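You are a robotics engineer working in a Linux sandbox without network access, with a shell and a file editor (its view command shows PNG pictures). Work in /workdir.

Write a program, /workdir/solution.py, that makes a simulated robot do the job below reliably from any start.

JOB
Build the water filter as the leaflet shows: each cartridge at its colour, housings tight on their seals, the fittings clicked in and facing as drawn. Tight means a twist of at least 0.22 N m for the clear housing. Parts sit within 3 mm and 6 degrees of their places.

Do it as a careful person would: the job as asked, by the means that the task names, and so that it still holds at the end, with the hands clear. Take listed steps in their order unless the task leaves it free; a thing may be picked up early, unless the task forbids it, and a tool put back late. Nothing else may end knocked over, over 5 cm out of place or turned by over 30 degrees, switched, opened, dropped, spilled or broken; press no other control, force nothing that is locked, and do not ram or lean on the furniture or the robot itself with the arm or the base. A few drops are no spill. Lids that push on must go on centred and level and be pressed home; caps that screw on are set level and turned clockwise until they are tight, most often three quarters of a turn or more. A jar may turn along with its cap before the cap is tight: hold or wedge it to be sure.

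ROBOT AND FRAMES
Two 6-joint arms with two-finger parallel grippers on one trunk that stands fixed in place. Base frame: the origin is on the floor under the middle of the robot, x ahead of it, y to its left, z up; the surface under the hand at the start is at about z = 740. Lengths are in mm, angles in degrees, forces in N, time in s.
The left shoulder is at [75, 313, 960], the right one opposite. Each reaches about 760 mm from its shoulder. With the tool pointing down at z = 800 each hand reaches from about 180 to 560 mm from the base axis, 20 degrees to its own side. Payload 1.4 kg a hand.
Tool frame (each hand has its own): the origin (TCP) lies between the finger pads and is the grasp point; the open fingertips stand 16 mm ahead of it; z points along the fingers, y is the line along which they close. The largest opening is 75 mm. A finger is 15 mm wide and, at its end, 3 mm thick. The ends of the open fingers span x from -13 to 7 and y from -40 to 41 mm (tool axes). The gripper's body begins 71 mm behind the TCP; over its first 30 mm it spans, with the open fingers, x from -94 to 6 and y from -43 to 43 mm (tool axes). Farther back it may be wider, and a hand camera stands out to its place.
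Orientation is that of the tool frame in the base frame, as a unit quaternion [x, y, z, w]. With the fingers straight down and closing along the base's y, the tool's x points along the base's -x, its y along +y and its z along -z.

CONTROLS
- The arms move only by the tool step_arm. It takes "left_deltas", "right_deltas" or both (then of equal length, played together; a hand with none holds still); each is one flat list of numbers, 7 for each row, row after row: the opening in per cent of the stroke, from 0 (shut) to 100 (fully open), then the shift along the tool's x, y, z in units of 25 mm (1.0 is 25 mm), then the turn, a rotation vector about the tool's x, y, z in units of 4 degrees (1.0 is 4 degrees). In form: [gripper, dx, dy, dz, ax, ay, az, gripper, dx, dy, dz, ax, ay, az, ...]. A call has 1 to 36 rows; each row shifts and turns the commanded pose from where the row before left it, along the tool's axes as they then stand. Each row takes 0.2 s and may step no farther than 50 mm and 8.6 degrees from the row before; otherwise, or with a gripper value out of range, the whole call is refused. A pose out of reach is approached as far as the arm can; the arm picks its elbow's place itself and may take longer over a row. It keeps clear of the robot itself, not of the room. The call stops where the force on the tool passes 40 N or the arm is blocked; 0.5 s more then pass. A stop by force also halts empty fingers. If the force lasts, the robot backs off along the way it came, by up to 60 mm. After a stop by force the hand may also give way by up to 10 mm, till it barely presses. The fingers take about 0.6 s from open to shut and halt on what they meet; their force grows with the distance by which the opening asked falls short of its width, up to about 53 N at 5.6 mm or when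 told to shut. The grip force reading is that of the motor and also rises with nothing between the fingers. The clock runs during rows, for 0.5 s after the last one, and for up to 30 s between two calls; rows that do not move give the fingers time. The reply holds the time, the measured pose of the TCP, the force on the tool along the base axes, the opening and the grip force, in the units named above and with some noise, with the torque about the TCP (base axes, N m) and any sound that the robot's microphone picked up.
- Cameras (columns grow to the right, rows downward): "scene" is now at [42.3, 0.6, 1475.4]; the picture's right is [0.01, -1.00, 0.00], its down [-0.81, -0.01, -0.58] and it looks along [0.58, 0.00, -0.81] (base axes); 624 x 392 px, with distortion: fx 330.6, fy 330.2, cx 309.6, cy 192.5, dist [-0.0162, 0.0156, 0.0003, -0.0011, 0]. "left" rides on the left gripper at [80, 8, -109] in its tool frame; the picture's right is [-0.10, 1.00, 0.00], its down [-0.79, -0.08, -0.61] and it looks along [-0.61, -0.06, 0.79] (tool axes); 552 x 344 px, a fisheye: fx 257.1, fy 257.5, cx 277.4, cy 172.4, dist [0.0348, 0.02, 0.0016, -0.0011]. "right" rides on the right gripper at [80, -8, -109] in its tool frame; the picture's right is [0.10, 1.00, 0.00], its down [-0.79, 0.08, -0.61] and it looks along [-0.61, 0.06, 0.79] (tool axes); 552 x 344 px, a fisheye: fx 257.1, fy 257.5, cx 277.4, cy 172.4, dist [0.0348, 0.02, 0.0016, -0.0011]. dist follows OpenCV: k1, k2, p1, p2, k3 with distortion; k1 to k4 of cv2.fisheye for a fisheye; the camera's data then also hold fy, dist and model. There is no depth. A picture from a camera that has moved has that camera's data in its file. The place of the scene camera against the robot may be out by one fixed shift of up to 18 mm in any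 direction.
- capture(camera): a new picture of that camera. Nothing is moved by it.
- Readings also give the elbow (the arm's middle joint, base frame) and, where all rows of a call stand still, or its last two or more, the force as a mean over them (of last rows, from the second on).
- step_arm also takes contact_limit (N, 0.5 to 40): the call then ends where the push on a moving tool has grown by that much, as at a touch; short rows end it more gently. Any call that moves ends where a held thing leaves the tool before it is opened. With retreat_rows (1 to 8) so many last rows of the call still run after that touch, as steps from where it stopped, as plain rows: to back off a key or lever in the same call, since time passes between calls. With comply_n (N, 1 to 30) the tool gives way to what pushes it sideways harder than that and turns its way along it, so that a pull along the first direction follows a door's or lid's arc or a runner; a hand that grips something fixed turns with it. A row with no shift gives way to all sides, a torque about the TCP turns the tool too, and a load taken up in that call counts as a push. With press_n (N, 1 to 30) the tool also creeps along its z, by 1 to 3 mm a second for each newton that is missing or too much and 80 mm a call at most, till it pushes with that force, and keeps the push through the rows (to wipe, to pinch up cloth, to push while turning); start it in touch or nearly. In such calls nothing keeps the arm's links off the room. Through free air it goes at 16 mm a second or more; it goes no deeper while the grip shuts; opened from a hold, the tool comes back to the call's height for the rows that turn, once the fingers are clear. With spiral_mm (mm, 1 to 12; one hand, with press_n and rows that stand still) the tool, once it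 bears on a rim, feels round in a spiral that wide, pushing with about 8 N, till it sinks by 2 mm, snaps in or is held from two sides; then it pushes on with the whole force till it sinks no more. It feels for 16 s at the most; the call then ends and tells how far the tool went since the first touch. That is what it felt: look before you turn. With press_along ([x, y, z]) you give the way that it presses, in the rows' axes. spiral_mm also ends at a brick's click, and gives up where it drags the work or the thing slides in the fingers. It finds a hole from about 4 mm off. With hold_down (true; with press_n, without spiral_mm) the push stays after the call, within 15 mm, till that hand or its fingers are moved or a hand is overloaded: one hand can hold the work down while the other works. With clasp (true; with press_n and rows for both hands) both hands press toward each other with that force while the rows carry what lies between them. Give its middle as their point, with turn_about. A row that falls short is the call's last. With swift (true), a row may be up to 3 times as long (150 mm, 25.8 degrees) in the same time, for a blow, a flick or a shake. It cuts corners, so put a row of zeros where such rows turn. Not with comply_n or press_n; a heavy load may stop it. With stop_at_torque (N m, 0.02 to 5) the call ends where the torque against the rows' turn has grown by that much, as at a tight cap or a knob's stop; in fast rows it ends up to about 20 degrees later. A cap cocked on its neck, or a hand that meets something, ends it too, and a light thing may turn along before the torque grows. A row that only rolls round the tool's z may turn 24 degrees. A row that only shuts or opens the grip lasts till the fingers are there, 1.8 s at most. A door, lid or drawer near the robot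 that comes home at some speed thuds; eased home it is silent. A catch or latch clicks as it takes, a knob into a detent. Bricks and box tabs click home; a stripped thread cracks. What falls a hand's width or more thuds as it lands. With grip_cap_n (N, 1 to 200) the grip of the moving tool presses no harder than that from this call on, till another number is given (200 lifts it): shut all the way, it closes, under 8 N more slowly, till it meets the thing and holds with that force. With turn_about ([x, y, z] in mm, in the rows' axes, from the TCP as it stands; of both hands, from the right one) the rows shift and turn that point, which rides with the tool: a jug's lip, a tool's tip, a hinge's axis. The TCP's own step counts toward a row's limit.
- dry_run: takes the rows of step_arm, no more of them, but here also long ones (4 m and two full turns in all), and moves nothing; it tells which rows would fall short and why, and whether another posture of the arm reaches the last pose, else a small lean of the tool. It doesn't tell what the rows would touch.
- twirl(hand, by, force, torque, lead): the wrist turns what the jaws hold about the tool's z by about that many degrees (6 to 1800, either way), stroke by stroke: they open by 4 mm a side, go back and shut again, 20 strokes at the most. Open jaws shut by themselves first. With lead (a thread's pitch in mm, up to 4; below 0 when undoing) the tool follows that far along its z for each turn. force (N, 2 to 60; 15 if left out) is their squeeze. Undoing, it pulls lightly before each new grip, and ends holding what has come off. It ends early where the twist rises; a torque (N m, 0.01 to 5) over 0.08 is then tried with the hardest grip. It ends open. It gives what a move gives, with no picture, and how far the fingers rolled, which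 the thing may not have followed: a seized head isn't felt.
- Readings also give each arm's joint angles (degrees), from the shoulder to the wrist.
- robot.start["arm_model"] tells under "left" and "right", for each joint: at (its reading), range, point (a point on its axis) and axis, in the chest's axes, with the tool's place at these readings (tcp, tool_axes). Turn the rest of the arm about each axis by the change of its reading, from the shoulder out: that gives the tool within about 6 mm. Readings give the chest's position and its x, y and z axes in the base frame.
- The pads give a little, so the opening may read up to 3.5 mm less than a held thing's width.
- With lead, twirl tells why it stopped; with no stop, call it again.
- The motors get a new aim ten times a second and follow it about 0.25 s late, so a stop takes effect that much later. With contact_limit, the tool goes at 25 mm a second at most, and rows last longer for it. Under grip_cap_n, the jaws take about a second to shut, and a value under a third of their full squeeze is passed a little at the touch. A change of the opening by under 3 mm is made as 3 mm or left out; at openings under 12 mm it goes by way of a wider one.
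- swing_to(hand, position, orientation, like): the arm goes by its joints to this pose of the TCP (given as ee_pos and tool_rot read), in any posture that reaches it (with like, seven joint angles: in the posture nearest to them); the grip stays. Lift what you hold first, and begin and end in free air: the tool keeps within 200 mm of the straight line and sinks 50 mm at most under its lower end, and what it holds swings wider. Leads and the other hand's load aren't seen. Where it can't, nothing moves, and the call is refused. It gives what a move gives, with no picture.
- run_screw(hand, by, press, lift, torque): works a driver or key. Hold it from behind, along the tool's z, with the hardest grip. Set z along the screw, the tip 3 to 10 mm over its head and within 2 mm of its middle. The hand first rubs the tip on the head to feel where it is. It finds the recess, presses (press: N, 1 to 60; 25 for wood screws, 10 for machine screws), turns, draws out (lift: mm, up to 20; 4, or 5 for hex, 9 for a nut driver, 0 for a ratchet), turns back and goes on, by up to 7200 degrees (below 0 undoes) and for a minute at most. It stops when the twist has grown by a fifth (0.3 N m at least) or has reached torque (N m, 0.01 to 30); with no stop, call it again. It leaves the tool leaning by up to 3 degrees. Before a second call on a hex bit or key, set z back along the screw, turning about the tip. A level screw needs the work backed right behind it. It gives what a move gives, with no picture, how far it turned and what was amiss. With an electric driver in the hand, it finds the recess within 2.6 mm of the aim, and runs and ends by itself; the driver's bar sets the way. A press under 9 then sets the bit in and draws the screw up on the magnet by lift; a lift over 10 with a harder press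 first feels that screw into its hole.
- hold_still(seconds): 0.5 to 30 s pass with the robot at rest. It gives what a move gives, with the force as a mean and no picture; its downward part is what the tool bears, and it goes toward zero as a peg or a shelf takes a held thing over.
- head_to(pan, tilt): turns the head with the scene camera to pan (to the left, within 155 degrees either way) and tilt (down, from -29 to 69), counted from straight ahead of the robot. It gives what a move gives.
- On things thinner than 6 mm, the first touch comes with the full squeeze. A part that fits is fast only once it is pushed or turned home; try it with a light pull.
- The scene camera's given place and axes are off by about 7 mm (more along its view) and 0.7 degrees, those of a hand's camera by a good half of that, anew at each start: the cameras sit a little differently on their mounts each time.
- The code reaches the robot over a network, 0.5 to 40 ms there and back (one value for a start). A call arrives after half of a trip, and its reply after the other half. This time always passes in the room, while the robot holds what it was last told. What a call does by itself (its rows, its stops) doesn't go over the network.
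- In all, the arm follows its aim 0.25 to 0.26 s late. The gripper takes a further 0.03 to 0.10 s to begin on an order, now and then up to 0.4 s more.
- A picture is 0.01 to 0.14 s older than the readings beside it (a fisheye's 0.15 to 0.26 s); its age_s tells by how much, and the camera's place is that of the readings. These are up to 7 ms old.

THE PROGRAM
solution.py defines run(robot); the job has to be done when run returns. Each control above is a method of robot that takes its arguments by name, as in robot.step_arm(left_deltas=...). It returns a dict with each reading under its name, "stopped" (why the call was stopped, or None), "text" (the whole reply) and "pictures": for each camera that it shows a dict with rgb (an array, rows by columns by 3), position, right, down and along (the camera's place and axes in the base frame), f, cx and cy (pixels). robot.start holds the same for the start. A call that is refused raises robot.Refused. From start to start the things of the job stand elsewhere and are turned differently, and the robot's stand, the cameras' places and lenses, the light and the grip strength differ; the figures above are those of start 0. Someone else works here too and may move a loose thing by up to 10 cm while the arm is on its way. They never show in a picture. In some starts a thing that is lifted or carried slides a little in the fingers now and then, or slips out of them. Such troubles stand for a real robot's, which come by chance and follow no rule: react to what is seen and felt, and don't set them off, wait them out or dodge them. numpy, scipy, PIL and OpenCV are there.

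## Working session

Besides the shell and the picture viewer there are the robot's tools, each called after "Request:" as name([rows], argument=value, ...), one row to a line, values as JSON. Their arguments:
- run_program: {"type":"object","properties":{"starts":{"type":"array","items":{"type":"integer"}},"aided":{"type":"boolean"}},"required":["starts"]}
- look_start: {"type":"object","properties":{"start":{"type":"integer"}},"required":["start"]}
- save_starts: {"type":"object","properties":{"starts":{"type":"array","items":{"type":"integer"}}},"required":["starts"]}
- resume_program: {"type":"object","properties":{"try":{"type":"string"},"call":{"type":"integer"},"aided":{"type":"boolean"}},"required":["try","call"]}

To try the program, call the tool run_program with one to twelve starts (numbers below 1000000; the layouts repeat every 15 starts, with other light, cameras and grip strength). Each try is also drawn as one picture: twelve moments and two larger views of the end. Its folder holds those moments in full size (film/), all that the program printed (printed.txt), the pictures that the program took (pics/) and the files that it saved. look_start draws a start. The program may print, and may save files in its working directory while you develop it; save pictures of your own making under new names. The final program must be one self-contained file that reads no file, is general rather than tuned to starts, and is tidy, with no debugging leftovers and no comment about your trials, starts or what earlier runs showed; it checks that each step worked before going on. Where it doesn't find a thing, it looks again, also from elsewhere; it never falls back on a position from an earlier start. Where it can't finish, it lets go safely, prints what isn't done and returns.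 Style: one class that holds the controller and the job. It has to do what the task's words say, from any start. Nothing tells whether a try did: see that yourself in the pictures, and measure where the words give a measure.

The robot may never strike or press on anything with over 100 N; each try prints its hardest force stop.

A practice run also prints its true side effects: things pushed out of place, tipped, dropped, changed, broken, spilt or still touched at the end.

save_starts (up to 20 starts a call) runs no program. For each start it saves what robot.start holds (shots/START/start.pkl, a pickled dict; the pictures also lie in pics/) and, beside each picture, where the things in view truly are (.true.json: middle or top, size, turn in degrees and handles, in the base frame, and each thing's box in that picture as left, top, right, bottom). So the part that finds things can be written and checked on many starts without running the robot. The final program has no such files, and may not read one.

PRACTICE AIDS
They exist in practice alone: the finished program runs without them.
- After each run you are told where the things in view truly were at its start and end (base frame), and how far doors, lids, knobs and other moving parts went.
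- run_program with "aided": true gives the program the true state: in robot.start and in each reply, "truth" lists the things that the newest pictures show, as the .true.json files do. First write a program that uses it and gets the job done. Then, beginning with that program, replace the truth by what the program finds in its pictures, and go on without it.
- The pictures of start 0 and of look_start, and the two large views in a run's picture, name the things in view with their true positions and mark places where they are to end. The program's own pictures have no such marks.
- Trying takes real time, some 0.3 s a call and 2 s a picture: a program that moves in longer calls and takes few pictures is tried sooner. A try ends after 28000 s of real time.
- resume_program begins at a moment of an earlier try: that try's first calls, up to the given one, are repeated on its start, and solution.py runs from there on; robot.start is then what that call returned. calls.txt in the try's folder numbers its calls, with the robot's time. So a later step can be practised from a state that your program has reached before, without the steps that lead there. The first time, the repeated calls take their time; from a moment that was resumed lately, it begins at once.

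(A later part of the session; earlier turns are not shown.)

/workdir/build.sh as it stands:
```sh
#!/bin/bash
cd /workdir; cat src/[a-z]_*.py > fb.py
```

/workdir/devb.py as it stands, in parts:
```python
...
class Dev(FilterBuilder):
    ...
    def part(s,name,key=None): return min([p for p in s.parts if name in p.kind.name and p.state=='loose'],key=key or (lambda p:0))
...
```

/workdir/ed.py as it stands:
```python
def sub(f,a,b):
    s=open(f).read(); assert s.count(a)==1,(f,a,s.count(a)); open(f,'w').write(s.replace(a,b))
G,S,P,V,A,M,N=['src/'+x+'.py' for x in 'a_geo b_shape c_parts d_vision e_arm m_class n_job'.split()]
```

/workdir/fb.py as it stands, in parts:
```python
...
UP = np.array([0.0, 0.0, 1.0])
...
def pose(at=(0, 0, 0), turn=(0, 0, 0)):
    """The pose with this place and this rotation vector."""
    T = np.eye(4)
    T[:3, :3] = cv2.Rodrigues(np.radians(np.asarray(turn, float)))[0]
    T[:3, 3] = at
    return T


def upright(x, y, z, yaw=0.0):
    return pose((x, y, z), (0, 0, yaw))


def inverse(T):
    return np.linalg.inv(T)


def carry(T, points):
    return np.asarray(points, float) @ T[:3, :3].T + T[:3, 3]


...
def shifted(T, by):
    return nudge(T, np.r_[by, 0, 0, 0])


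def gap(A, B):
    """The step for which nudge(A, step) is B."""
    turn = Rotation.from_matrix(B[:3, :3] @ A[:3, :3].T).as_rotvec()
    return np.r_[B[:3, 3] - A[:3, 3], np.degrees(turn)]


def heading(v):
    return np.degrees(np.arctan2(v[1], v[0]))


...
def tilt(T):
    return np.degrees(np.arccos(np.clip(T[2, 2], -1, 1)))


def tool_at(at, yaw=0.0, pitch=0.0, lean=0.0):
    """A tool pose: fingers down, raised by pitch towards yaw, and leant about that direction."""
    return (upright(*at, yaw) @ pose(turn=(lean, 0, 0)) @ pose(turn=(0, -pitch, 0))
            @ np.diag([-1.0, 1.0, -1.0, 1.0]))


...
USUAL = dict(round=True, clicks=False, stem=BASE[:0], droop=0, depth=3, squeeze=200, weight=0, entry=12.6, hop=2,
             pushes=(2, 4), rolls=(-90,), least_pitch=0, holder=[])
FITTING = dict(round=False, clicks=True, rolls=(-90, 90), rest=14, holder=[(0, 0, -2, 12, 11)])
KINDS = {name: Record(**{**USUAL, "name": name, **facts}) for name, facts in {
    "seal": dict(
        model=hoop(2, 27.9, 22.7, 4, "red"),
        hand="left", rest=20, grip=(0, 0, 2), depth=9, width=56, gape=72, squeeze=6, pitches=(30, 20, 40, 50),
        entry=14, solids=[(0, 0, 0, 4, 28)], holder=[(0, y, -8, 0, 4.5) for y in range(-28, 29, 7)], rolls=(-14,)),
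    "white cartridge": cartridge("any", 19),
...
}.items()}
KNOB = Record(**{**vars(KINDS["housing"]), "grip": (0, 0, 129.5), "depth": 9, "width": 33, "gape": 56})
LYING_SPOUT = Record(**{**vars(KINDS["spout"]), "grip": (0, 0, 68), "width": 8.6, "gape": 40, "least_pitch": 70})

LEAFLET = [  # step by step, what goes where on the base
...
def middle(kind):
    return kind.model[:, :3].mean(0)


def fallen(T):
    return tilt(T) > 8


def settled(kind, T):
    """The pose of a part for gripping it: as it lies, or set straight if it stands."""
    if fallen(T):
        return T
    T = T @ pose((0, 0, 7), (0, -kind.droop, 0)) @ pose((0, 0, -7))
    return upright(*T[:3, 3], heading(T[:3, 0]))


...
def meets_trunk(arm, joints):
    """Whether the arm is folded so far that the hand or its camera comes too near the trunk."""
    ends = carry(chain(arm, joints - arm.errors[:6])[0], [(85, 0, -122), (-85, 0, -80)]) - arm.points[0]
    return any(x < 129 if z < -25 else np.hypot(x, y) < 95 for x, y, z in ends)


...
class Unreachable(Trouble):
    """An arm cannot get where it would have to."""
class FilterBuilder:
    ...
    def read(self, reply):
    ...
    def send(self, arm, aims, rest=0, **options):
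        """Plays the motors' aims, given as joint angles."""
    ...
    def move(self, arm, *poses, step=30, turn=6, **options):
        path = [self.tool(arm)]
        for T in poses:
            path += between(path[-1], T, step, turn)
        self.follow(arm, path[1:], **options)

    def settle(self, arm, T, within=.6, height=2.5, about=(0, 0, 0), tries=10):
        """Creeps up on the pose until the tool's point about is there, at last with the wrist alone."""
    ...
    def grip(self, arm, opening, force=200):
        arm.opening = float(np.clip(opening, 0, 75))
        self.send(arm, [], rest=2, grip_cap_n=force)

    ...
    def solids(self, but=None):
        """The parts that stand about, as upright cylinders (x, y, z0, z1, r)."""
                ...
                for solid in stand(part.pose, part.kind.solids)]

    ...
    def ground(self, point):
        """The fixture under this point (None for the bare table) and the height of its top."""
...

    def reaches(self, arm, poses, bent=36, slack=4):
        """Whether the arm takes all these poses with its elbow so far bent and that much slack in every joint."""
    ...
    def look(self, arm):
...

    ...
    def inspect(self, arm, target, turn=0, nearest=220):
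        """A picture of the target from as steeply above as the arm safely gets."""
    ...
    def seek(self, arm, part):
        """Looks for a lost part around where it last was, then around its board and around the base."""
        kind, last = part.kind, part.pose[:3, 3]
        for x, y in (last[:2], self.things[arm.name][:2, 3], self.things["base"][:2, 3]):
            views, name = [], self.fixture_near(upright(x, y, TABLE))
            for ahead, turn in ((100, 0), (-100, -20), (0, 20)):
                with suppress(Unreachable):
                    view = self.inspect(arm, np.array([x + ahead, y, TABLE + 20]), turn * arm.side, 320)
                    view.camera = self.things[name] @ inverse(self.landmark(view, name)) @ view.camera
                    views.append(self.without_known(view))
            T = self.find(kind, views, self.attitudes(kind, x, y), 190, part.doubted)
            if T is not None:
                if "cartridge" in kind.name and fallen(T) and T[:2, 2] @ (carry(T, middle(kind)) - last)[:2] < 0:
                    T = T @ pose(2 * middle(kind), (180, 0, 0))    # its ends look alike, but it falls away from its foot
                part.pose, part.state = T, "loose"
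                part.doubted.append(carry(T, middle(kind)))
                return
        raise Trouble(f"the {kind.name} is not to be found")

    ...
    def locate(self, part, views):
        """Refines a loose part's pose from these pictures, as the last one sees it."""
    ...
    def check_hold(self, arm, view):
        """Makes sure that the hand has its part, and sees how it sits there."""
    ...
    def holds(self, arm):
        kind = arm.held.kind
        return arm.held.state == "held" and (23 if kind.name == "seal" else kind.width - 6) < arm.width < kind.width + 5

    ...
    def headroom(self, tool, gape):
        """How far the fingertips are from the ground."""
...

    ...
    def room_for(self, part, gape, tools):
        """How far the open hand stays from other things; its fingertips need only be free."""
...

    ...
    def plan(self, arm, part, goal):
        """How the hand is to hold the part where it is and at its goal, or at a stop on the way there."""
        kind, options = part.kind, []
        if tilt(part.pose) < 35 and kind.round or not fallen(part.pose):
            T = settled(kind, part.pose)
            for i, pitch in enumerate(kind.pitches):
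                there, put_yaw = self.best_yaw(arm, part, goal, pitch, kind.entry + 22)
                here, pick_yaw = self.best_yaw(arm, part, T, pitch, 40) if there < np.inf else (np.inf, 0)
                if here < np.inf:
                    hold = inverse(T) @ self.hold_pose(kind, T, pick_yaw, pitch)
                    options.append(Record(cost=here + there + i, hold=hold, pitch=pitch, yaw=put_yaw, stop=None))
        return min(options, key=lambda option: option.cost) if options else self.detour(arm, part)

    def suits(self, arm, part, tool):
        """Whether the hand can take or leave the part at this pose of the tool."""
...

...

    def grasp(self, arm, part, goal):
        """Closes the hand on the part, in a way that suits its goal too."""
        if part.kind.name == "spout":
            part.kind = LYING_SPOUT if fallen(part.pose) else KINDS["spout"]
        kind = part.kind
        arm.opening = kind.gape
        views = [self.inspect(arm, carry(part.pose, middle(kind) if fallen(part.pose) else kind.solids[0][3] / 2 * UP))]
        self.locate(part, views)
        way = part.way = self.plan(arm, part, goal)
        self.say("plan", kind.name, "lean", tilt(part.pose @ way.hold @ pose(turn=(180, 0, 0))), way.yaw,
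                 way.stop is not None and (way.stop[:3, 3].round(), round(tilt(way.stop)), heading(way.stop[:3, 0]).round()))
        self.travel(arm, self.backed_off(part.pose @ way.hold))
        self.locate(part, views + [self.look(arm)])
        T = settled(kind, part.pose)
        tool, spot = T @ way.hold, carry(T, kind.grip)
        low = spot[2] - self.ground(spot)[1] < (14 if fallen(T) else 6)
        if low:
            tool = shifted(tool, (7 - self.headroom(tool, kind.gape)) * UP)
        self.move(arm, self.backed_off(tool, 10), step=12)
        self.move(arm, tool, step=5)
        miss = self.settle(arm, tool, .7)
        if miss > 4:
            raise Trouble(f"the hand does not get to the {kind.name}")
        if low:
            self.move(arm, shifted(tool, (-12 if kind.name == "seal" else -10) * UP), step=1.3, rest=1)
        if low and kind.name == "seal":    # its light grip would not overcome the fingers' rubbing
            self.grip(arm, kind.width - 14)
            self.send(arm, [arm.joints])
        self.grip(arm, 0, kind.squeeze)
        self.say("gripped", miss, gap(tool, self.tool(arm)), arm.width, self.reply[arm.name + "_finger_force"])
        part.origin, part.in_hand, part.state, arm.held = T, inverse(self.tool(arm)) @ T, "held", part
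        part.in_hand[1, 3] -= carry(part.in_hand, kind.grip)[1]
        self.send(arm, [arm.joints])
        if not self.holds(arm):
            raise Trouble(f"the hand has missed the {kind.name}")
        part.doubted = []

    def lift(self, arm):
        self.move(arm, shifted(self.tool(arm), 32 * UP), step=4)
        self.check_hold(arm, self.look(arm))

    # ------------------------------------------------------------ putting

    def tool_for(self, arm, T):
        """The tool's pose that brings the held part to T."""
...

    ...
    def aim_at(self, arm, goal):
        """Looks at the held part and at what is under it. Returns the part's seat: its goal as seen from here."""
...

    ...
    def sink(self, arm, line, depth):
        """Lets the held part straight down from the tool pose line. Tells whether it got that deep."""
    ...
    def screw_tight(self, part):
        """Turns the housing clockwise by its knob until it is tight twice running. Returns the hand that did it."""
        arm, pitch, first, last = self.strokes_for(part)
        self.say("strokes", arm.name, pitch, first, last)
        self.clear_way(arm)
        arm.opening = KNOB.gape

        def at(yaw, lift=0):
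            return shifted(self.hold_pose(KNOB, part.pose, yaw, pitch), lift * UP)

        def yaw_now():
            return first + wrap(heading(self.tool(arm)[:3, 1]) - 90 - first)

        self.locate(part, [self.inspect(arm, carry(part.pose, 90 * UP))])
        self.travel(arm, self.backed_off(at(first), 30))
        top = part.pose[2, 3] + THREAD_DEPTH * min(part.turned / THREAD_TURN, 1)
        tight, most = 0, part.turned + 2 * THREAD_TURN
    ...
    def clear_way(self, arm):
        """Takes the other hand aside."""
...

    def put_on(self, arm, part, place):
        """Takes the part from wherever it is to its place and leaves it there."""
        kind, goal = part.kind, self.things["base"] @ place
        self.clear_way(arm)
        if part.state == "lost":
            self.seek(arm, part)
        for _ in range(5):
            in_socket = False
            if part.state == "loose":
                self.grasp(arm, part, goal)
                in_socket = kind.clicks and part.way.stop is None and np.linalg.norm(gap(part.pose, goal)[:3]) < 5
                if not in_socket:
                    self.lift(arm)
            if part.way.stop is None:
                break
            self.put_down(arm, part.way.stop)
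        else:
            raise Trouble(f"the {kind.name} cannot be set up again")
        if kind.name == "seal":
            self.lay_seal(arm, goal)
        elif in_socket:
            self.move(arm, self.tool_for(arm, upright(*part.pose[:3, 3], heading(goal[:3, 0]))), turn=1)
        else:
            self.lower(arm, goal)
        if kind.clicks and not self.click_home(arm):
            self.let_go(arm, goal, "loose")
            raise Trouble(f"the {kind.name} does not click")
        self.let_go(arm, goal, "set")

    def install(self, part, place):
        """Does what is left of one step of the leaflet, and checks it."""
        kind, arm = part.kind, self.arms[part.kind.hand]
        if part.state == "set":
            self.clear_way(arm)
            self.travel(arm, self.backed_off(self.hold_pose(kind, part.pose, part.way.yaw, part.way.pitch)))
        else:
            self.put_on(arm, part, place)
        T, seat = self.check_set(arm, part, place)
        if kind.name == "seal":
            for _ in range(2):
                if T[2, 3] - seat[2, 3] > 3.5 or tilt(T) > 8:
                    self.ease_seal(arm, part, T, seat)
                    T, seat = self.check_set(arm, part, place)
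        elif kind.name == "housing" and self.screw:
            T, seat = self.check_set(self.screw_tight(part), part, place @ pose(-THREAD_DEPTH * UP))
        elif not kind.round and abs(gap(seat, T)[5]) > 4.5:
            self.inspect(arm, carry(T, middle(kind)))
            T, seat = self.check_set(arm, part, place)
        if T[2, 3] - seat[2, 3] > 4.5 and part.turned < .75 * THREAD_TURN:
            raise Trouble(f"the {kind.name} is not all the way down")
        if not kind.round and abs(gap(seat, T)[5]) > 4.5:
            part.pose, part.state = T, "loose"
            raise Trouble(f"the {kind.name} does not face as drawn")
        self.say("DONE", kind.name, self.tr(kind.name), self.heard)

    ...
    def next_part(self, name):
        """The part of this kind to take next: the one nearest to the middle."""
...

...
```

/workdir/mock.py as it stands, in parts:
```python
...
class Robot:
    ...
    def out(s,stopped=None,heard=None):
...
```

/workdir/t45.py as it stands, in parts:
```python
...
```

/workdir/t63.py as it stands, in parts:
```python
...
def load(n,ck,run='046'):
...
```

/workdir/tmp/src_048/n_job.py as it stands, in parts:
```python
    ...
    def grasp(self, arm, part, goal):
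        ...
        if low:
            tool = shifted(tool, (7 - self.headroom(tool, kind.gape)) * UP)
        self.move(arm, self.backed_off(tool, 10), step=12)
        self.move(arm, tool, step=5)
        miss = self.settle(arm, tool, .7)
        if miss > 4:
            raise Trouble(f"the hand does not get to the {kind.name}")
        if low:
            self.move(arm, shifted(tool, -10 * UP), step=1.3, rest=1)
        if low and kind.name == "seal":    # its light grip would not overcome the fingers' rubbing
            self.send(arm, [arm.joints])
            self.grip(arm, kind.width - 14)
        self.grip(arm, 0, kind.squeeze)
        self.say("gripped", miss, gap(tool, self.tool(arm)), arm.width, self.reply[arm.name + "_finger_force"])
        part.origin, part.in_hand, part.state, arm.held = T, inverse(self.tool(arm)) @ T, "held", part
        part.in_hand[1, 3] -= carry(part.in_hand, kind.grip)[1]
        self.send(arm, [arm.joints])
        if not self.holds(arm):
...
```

View /workdir/tmp/w.png

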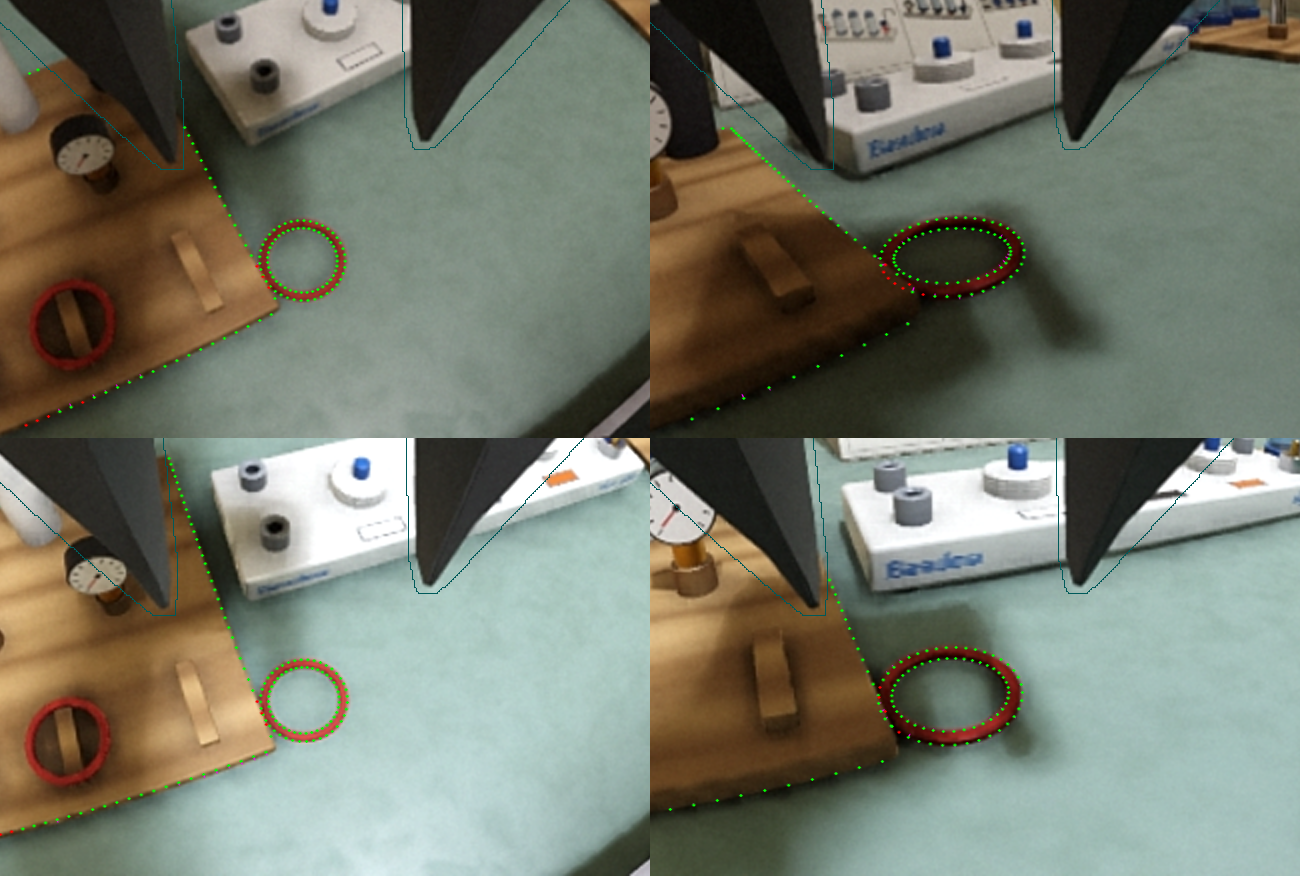

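```bash
cd /workdir; python - <<'E'
from ed import *
sub(P,'''LYING_SPOUT = Record(**{**vars(KINDS["spout"]), "grip": (0, 0, 68), "width": 8.6, "gape": 40, "least_pitch": 70})
''','''FALLEN = {**KINDS,    # a fallen spout is taken by its tube, and a fallen seal by its wall
          "spout": variant("spout", grip=(0, 0, 68), width=8.6, gape=40, least_pitch=70),
          "seal": variant("seal", grip=(25.3, 0, 2), depth=12, width=5, squash=4, gape=19, squeeze=18)}
''')
sub(P,'''KNOB = Record(**{**vars(KINDS["housing"]), "grip": (0, 0, 129.5), "depth": 9, "width": 33, "gape": 56})
''','''

def variant(name, **facts):
    return Record(**{**vars(KINDS[name]), **facts})


KNOB = variant("housing", grip=(0, 0, 129.5), depth=9, width=33, gape=56)
''')
sub(P,'''pushes=(2, 4), rolls=(-90,), least_pitch=0, holder=[])''','''pushes=(2, 4), rolls=(-90,), least_pitch=0, squash=6, holder=[])''')
sub(P,'''depth=9, width=56, gape=72, squeeze=6,''','''depth=9, width=56, squash=33, gape=72, squeeze=6,''')
sub(N,'''arm.held.state == "held" and (23 if kind.name == "seal" else kind.width - 6) < arm.width < kind.width + 5''',
      '''arm.held.state == "held" and -kind.squash < arm.width - kind.width < 5''')
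sub(A,'''[(85, 0, -122), (-85, 0, -80)])''','''[(85, 0, -122), (-85, 0, -80), (0, 0, 0)])''')
sub(N,'''                with suppress(Unreachable):
                    view = self.inspect''','''                with suppress(Unreachable, Stopped):
                    view = self.inspect''')
sub(N,'''        kind, options = part.kind, []
        if tilt(part.pose) < 35 and kind.round or not fallen(part.pose):
''','''        kind, options = part.kind, []
        if kind is FALLEN["seal"]:
            return self.pinch(arm, part)
        if tilt(part.pose) < 35 and kind.round or not fallen(part.pose):
''')
sub(N,'''    def grasp(self, arm, part, goal):
        """Closes the hand on the part, in a way that suits its goal too."""
        if part.kind.name == "spout":
            part.kind = LYING_SPOUT if fallen(part.pose) else KINDS["spout"]
        kind = part.kind
        arm.opening = kind.gape
        views = [self.inspect(arm, carry(part.pose, middle(kind) if fallen(part.pose) else kind.solids[0][3] / 2 * UP))]
        self.locate(part, views)
''','''    def pinch(self, arm, part):
        """A hold on the lowest free piece of a fallen seal's wall, and its bar as the stop."""
        kind, options, lie = part.kind, [], settled(part.kind, part.pose)
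        ahead = heading(lie[:3, 3] - arm.points[0])
        for turn, side, pitch in product(range(-60, 61, 15), (90, -90), (5, 20, 35)) if part.home is not None else ():
            T = lie @ upright(0, 0, 0, ahead + turn + side - heading(lie[:3, 0]))
            spot, bar = carry(T, kind.grip), (self.things[arm.name] @ part.home)[:3, 3]
            tool = tool_at(spot, ahead + turn, pitch) @ pose((0, 0, -kind.depth))
            tool = shifted(tool, -self.headroom(tool, kind.gape) * UP)
            way = Record(hold=inverse(T) @ tool, yaw=None, stop=upright(*bar, heading(bar - arm.points[0]) + side))
            height = spot[2] - self.ground(spot)[1]
            if height > -2 and min(self.room_for(part, gape, [tool]) for gape in (kind.width, kind.gape + 14)) > 2:
                options.append((height + abs(turn) / 20 + pitch / 5, T, way))
        for _, T, way in sorted(options, key=lambda option: option[0]):
            if self.suits(arm, part, T @ way.hold) and self.reaches(arm, [way.stop @ way.hold], 45):
                part.pose = T
                return way
        raise Unreachable("the seal cannot be reached")

    def grasp(self, arm, part, goal):
        """Closes the hand on the part, in a way that suits its goal too."""
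        kind = KINDS[part.kind.name]
        arm.opening = kind.gape
        views = [self.inspect(arm, carry(part.pose, middle(kind) if fallen(part.pose) else kind.solids[0][3] / 2 * UP))]
        self.locate(part, views)
        if fallen(part.pose) or kind.name == "seal" and part.pose[2, 3] < self.ground(part.pose[:3, 3])[1] + 4:
            kind = FALLEN[kind.name]
        part.kind, arm.opening = kind, kind.gape
''')
sub(N,'''            self.move(arm, shifted(tool, (-12 if kind.name == "seal" else -10) * UP), step=1.3, rest=1)
        if low and kind.name == "seal":    # its light grip would not overcome the fingers' rubbing
            self.grip(arm, kind.width - 14)
            self.send(arm, [arm.joints])
''','''            self.move(arm, shifted(tool, -10 * UP), step=1.3, rest=1)
''')
sub(N,'''        low = spot[2] - self.ground(spot)[1] < (14 if fallen(T) else 6)
''','''        low = kind is FALLEN["seal"] or fallen(T) and spot[2] - self.ground(spot)[1] < 14
''')
sub(N,'''            self.check_hold(arm, self.look(arm))
            self.move(arm, self.tool_for(arm, shifted(T, 12 * UP)), step=6)
            self.sink(arm, self.tool_for(arm, shifted(T, 12 * UP)), 12)
''','''            line = self.tool_for(arm, shifted(self.aim_at(arm, T), 12 * UP))
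            self.move(arm, line, step=6)
            self.settle(arm, line, 1, 3, arm.held.in_hand[:3, 3], 5)
            self.sink(arm, line, 12)
''')
sub(N,'''        self.clear_way(arm)
        if part.state == "lost":
            self.seek(arm, part)
        for _ in range(5):
''','''        for _ in range(5):
''')
sub(N,'''        kind, arm = part.kind, self.arms[part.kind.hand]
        if part.state == "set":
            self.clear_way(arm)
''','''        kind, arm, goal = KINDS[part.kind.name], self.arms[part.kind.hand], self.things["base"] @ place
        self.clear_way(arm)
        if part.state == "lost":
            self.seek(arm, part)
            if kind.name == "seal" and np.linalg.norm(gap(part.pose, goal)[:2]) < 15:    # it hangs on its neck
                part.kind, part.pose, part.state = kind, goal, "set"
                part.way = self.plan(arm, part, goal)
        if part.state == "set":
            arm.opening = kind.gape
''')
sub(N,'''            self.put_on(arm, part, place)''','''            self.put_on(arm, part, goal)''')
sub(N,'''    def put_on(self, arm, part, place):
        """Takes the part from wherever it is to its place and leaves it there."""
        kind, goal = part.kind, self.things["base"] @ place
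''','''    def put_on(self, arm, part, goal):
        """Takes the part from wherever it is to its goal and leaves it there."""
        kind = part.kind
''')
sub(N,'''        if not kind.round and abs(gap(seat, T)[5]) > 4.5:
            part.pose''','''        if not kind.round and abs(gap(seat, T)[5]) > 5.5:
            part.pose''')
E
./build.sh; grep -n "LYING_SPOUT" src/* *.py | grep -v "^fb.py\|^solution"; python mock.py 14 1 0 lie 2>&1 | cut -c1-200 | head -5; python mock.py 13 | tail -2
cat > t69.py <<'E'
from t63 import *
import time
for n in (63,64,65,66,67,68):
    txt=open(f'runs/049_start{n}/out.txt').read().replace('np.int64','')
    d,L=load(n,'s0','049'); arm=d.arms['left']; part=d.next_part('seal')
    for p in d.parts:
        if p.kind.name=='seal' and p is not part: p.state='lost'
    B=d.things['left']@part.home; res=[]
    for dx,dy,z,roll,yaw in ((8,-5,-3,-15,90),(-8,-5,-3,-15,-90),(-42,-10,-8,0,0),(42,-10,-8,0,0),(50,-10,-10,-22,-90),(80,-10,-20,0,0),(0,-45,-10,-20,180)):
        part.pose=B@upright(dx,dy,z,yaw)@pose(turn=(-roll,0,0))@pose((0,0,-1)); part.kind=FALLEN['seal']; t=time.time()
        try:
            w=d.plan(arm,part,None); tool=part.pose@w.hold; s=carry(part.pose,part.kind.grip)
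            res.append(f"h{s[2]-d.ground(s)[1]:.0f} yaw{heading(tool[:3,1])-90:.0f} lean{tilt(tool@pose(turn=(180,0,0))):.0f} {time.time()-t:.1f}s")
        except Unreachable: res.append('X')
    print(n,res)
E
python t69.py
```

```text
plan seal lean 5 | plan seal lean 40 | 3
plan seal lean 30 | 2
plan seal lean 30 | 2
plan orange cartridge lean 10 | plan orange cartridge lean 35 | plan orange cartridge lean 40 | 12
plan black cartridge lean 41 | 2
DONE gauge [] snap
clock 884.400000000001 710
63 ['h1 yaw-7 lean5 0.6s', 'h1 yaw-4 lean5 0.6s', 'h2 yaw48 lean5 0.6s', 'h2 yaw-59 lean5 0.7s', 'h7 yaw-61 lean5 0.4s', 'h2 yaw-21 lean5 0.6s', 'h-2 yaw9 lean5 0.3s']
64 ['h1 yaw-6 lean5 0.5s', 'h1 yaw-3 lean5 0.6s', 'h3 yaw48 lean5 0.8s', 'h3 yaw-58 lean5 0.7s', 'h8 yaw-60 lean5 0.5s', 'h3 yaw-20 lean5 0.8s', 'h-2 yaw-20 lean5 0.4s']
65 ['h1 yaw-9 lean5 0.6s', 'h1 yaw-6 lean5 0.5s', 'h3 yaw-45 lean5 0.7s', 'h3 yaw-61 lean5 0.7s', 'h8 yaw-63 lean5 0.4s', 'h3 yaw-23 lean5 0.6s', 'h-1 yaw6 lean5 0.3s']
66 ['h1 yaw-12 lean5 0.5s', 'h1 yaw-9 lean5 0.5s', 'h3 yaw-47 lean5 0.7s', 'h3 yaw-49 lean5 0.6s', 'h9 yaw-66 lean5 0.4s', 'h3 yaw-26 lean5 0.7s', 'h-2 yaw17 lean5 0.4s']
67 ['h2 yaw-11 lean5 0.5s', 'h2 yaw-8 lean5 0.5s', 'h3 yaw-47 lean5 0.6s', 'h3 yaw-47 lean5 0.6s', 'h9 yaw-64 lean5 0.4s', 'h3 yaw-24 lean5 0.6s', 'h-1 yaw19 lean5 0.4s']
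68 ['h1 yaw-8 lean5 0.5s', 'h1 yaw-5 lean5 0.5s', 'h3 yaw-44 lean5 0.6s', 'h3 yaw-59 lean5 0.6s', 'h8 yaw-61 lean5 0.4s', 'h3 yaw-21 lean5 0.6s', 'h-0 yaw-7 lean5 0.3s']
```

```bash
cd /workdir && ls && cat build.sh && wc -l src/* && cat final.py && cat devb.py && cat tmp/exp49.py
```

```text
__pycache__
ba.py
build.sh
bund.py
dbg.py
dev2.py
devb.py
devlib.py
ed.py
fb.py
final.py
geo.py
kin.py
lg.sh
mdl.py
mock.py
mont.py
off.py
out.txt
pics
plot.py
runs
shots
solution.py
src
start0
t1.py
t10.py
t11.py
t12.py
t13.py
t14.py
t15.py
t16.py
t17.py
t2.py
t20.py
t21.py
t22.py
t23.py
t24.py
t25.py
t26.py
t27.py
t28.py
t29.py
t3.py
t30.py
t31.py
t32.py
t33.py
t34.py
t35.py
t36.py
t4.py
t40.py
t41.py
t42.py
t43.py
t44.py
t45.py
t46.py
t47.py
t48.py
t49.py
t5.py
t50.py
t51.py
t52.py
t53.py
t54.py
t55.py
t56.py
t57.py
t58.py
t59.py
t6.py
t60.py
t61.py
t62.py
t63.py
t64.py
t65.py
t66.py
t67.py
t68.py
t69.py
t7.py
t8.py
t9.py
tmp
vis.py
#!/bin/bash
cd /workdir; cat src/[a-z]_*.py > fb.py
   86 src/a_geo.py
  106 src/b_shape.py
  157 src/c_parts.py
  156 src/d_vision.py
  180 src/e_arm.py
  313 src/m_class.py
  683 src/n_job.py
 1681 total
"strip the development hooks: python final.py [srcdir] > solution.py"
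import ast,sys,glob,re
src=''.join(open(f).read() for f in sorted(glob.glob((sys.argv[1] if len(sys.argv)>1 else 'src')+'/[a-z]_*.py')))
lines=src.split('\n'); drop=set()
for node in ast.walk(ast.parse(src)):
    if isinstance(node,ast.Expr) and isinstance(node.value,ast.Call) and isinstance(node.value.func,ast.Attribute) and node.value.func.attr in('say','show','checkpoint'):
        drop|=set(range(node.lineno-1,node.end_lineno))
    if isinstance(node,ast.Assign) and isinstance(node.targets[0],ast.Attribute) and node.targets[0].attr=='drawn':
        drop|=set(range(node.lineno-1,node.end_lineno))
out='\n'.join(l for i,l in enumerate(lines) if i not in drop).replace(' and self.screw:',':')
out=out.replace("        seat = self.landmark(view, name, arm.held) @ inverse(self.things[name]) @ goal\n        return seat\n","        return self.landmark(view, name, arm.held) @ inverse(self.things[name]) @ goal\n")
out=re.sub(r"miss = (self\.settle\(arm, (line, \.25|at\(first\)))",r"\1",out)
out=out.rstrip('\n')+'\n\n\ndef run(robot):\n    FilterBuilder(robot).build()\n'
ast.parse(out); sys.stdout.write(out)
import importlib, copy, time, traceback
from dbg import *
class Dev(FilterBuilder):
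    def __init__(s,robot):
        s.log=[]; s.f=open('out.txt','w'); s.truth=robot.start.get('truth'); s.tag=''; s.shots=[]; s.t0=time.time()
        super().__init__(Counted(robot))
    def say(s,*a):
        print(f"[{s.reply['clock']:.0f}]",*[round(float(x),2) if isinstance(x,(float,np.floating)) else x for x in a],file=s.f,flush=True)
    def picture(s,camera):
        r=s.robot.capture(camera=camera); p=r['pictures'][camera]
        if r.get('truth'): s.truth=r['truth']
        s.log.append(dict(tag=s.tag,cam=camera,pic=p,truth=r.get('truth'),arms={h:dict(joints=a.joints.copy(),way=a.way.copy(),width=a.width,errors=a.errors.copy()) for h,a in s.arms.items()}))
        return p
    def show(s,view,items,name='',sc=2):
        cv2.imwrite(f'v{len(s.log)-1:03d}_{name}.png',paint(view,items,sc))
    def save(s):
        pickle.dump(dict(log=s.log,start=s.robot.start),open('log.pkl','wb'))
    def tr(s,name,near=None):
        "true pose relative to the true base"
        name={'orange cartridge':'mineral','black cartridge':'carbon','white cartridge':'sediment'}.get(name,name)
        T=s.reply.get('truth') or s.truth
        if not T: return ''
        b=[t for t in T if t['name']=='filter base']; 
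        if b: s.tb=b[0]
        B=truthpose(s.tb); c=[t for t in T if name in t['name'] and 'board' not in t['name']]
        return [(carry(inverse(B),t['centre']).round(1).tolist(),t['tilt'],round(wrap(t['yaw']-s.tb['yaw']))) for t in c if np.abs(carry(inverse(B),t['centre'])[0])<215]
    def F(s,a): return np.array(s.reply.get(a.name+'_mean force',s.reply[a.name+'_wrist_force']))
    def sound(s): return [l for l in s.reply['text'].splitlines() if 'sound' in l.lower() or 'heard' in l.lower() or 'click' in l.lower()]
    def part(s,name,key=None): return min([p for p in s.parts if name in p.kind.name and p.state=='loose'],key=key or (lambda p:0))
    def checkpoint(s,name):
        pickle.dump(dict(arms=s.arms,surveyed=s.surveyed,things=s.things,parts=s.parts,sightings=s.sightings,tb=getattr(s,'tb',None),extra=getattr(s,'extra',None)),open(f'ck_{name}.pkl','wb'))
        s.say('CHECKPOINT',name,'calls',s.robot.n)
    def restore(s,path):
        d=pickle.load(open(path,'rb'))
        for k,v in d.items():
            if v is not None: setattr(s,k,v)
        for p in s.parts:
            p.kind=KINDS[p.kind.name]; p.__dict__.setdefault('doubted',[]); p.__dict__.setdefault('turned',0)
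            if not hasattr(p,'home'): p.home=inverse(s.things[p.kind.hand])@settled(p.kind,getattr(p,'origin',p.pose))
        s.read(s.robot.start)
    def rel(s,name):
        "true (bottom-ish) place relative to the base: nearest to the base"
        return s.tr(name)
class Counted:
    def __init__(s,robot,n=0): s._r=robot; s.n=n; s.start=robot.start; s.Refused=robot.Refused; s.times={}; s.clock=robot.start['clock']
    def __getattr__(s,k):
        f=getattr(s._r,k)
        def g(**kw):
            s.n+=1; t=time.time(); c0=s.clock
            r=f(**kw); s.clock=r.get('clock',c0)
            e=s.times.setdefault(k,[0,0,0]); e[0]+=1; e[1]+=time.time()-t; e[2]+=s.clock-c0
            return r
        return g
def _send(s,arm,aims,rest=0,**o):
    j0=arm.joints.copy(); a0=arm.aim.copy()
    try: FilterBuilder.send(s,arm,aims,rest,**o)
    finally: s.moves.append(dict(hand=arm.name,j0=j0,a0=a0,aims=np.array(aims),j1=arm.joints.copy(),a1=arm.aim.copy(),rest=rest,held=arm.held.kind.name if arm.held else None,tag=s.tag,F=s.reply[arm.name+'_wrist_force'],M=s.reply[arm.name+'_wrist_torque']))
Dev.send=_send; Dev.moves=[]
def _save(s): s.say('TIMES',{k:np.round(v).tolist() for k,v in s.robot.times.items()},'wall',time.time()-s.t0,'cpu',time.process_time()); pickle.dump(dict(log=s.log,start=s.robot.start,moves=s.moves),open('log.pkl','wb'))
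Dev.save=_save
Dev.M=lambda s,a: np.array(s.reply[a.name+'_wrist_torque'])

def _inhand(s,arm,name):
    name={'orange cartridge':'mineral','black cartridge':'carbon','white cartridge':'sediment'}.get(name,name)
    T=s.tool(arm); c=[t for t in (s.reply.get('truth') or []) if name in t['name'] and 'board' not in t['name']]
    if not c: return None
    if not hasattr(s,'frame'):
        tt=s.robot.start['truth']; P=[];Q=[]
        for k,nm in (('base','filter base'),('left','cartridge board'),('right','housing board')):
            for t in tt:
                if t['name']==nm: P.append(t['centre'][:2]); Q.append(s.things[k][:2,3])
        s.frame=np.eye(4)
        if len(P)>1:
            P,Q=np.array(P),np.array(Q); a=complex(*[0,0])+np.sum(((Q-Q.mean(0))@[1,1j])*np.conj((P-P.mean(0))@[1,1j]))
            s.frame=upright(*Q.mean(0),0,np.degrees(np.angle(a)))@upright(*-P.mean(0),0)
    t=min(c,key=lambda t:np.linalg.norm(t['centre']-T[:3,3])); return carry(inverse(T)@s.frame,t['centre']).round(1),t['tilt']
Dev.inhand=_inhand

Dev.screw=True
def _read(s,reply):
    FilterBuilder.read(s,reply)
    if reply.get('heard'): s.say('HEARD',reply['heard'])
    T=reply.get('truth')
    if not T: return
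    known=s.__dict__.setdefault('known',[])
    held=[a for a in s.arms.values() if a.held]
    for a in held:
        if a.width>a.held.kind.width+6: continue
        r=s.inhand(a,a.held.kind.name)
        if r is None: continue
        p=getattr(a.held,'was',None)
        if p is None or np.linalg.norm(p[0]-r[0])>8:
            if p is not None: s.say('SLID',a.held.kind.name,r[0]-p[0],r[1],'tool',s.tool(a)[:3,3].round(),a.width)
            a.held.was=r
    for t in T:
        c=np.array(t['centre']); same=[k for k in known if k['name']==t['name']]
        if same:
            k=min(same,key=lambda k:np.linalg.norm(k['centre']-c)); d=np.linalg.norm(k['centre']-c)
            if d<6: continue
            near=any(np.linalg.norm(c-s.tool(a)[:3,3])<90 for a in held)
            if not near and len(same)>=(3 if t['name'] in('red seal','clear housing') else 1): s.say('MOVED?',t['name'],k['centre'],c,t['tilt'],t['yaw'])
        known.append(dict(name=t['name'],centre=c))
Dev.read=_read
def _withdraw(s,arm):
    FilterBuilder.withdraw(s,arm)
Dev.withdraw=_withdraw
def _survey(s):
    FilterBuilder.survey(s)
    if s.parts: s.say('TRUTH',[(t['name'][-9:],np.round(t['centre']).astype(int).tolist(),t['tilt'],t['yaw']) for t in (s.truth or [])])
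Dev.survey=_survey
def _install(s,part,place):
    s.tag=f"step{[i for i,(n,p) in enumerate(STEPS) if n==part.kind.name and np.allclose(p,place[:3,3])][0]}"
    FilterBuilder.install(s,part,place)
Dev.install=_install
def _resume(s,first,last=13):
    todo=list(STEPS)[first:last]; k=first
    try:
        for name,place in todo:
            s.heard=''; s.persist(s.install,s.next_part(name),pose(place)); k+=1; s.checkpoint(f's{k}')
    except Trouble as why: s.say('GAVE UP',k,why)
    s.persist(s.finish)
Dev.resume=_resume
def guard(d,f):
    try:
        f(); d.tag='end'; d.overview()
    except Exception: d.say('CRASHED',traceback.format_exc()[-900:])
    finally: d.save()
def _drop(s,part,h,across=0,tip=0,inward=0):
    arm=s.arms[part.kind.hand]; goal=s.things['base']@pose([p for n,p in STEPS if n==part.kind.name][0])
    s.clear_way(arm); s.grasp(arm,part,goal); s.lift(arm)
    if h>0: s.move(arm,s.highest(arm,s.tool(arm),s.tool(arm)[2,3]+h))
    if inward: s.travel(arm,shifted(s.tool(arm),(-.3*inward,-arm.side*inward,0)))
    if tip: s.move(arm,nudge(s.tool(arm),np.r_[0,0,0,tip*unit(s.tool(arm)[:3,2]*(1,1,0))]),rest=1)
    part.pose=s.tool(arm)@part.in_hand; arm.opening=min(75,arm.width+8 if part.kind.name!='seal' else 62); arm.held=None; part.state='lost'
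    T=s.highest(arm,s.tool(arm),s.tool(arm)[2,3]+60)
    s.move(arm,shifted(T,(-.3*across,-arm.side*across,0)),step=20,rest=6)
    s.say('DROPPED',part.kind.name,h,across,part.pose[:3,3].round())
Dev.drop=_drop

def _tell(s,name):
    name={'orange cartridge':'mineral','black cartridge':'carbon','white cartridge':'sediment'}.get(name,name)
    return [(np.round(t['centre']).astype(int).tolist(),t['tilt'],t['yaw']) for t in (s.reply.get('truth') or s.truth or []) if name in t['name'] and 'board' not in t['name']]
Dev.tell=_tell
def _put_down(s,arm,T):
    kind=arm.held.kind
    FilterBuilder.put_down(s,arm,T); s.say('PUT DOWN',kind.name,carry(T,middle(kind)).round(),round(tilt(T)),s.tell(kind.name))
Dev.put_down=_put_down
def _trial(s,k,drop=None):
    name,place=STEPS[k]; s.heard=''; part=s.next_part(name); s.tag=f'drop{k}'
    try:
        if drop:
            s.persist(s.drop,part,*drop)
            for arm in s.arms.values(): s.withdraw(arm)
            s.overview(); s.say('FELL',name,s.tell(name)); s.checkpoint(f'f{k}')
        s.persist(s.install,part,pose(place))
    except Trouble as why:
        s.say('GAVE UP',k,why); s.persist(s.finish)
    s.checkpoint(f's{k+1}')
Dev.trial=_trial
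class Enough(BaseException): pass
def slot():
    import os
    for i in range(100):
        try: os.mkdir(f'/workdir/tmp/slot/{i}'); return i
        except FileExistsError: pass
Dev.cap=1e9
_send0=Dev.send
def _send1(s,*a,**k):
    if s.reply['clock']>s.cap: raise Enough()
    return _send0(s,*a,**k)
Dev.send=_send1
def guard(d,f):
    try:
        try: f()
        except Enough: d.say('GAVE UP time')
        d.tag='end'; d.overview()
    except Exception: d.say('CRASHED',traceback.format_exc()[-900:])
    finally: d.save()
import sys; sys.path.insert(0,'/workdir')
from devb import *
import random
def job(d):
    rnd=random.Random(int(d.robot.start['left_ee_pos'][0]*100)); u=rnd.uniform; g=slot()%4
    d.cap=760; fb.TRIES=3; d.say('GROUP',g); d.persist(d.get_bearings); d.checkpoint('s0')
    if g==0:
        for k,yaw in ((9,9),(10,-10),(12,9)):
            name,place=STEPS[k]; part=d.next_part(name); d.heard=''; d.tag=f'step{k}'
            FilterBuilder.put_on(d,d.arms[part.kind.hand],part,pose(place,(0,0,yaw*rnd.choice((-1,1))))); d.say('CROOKED',d.tr(name))
            d.persist(d.install,part,pose(place))
    else:
        d.trial(0,(u(10,40),0,0,u(36,62)))
        d.trial(1,(u(10,40),0,0,u(12,70)))
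        d.trial(2,(u(10,40),0,0,u(12,230)))
    d.persist(d.finish)
def run(robot):
    d=Dev(robot); guard(d,lambda:job(d))
```

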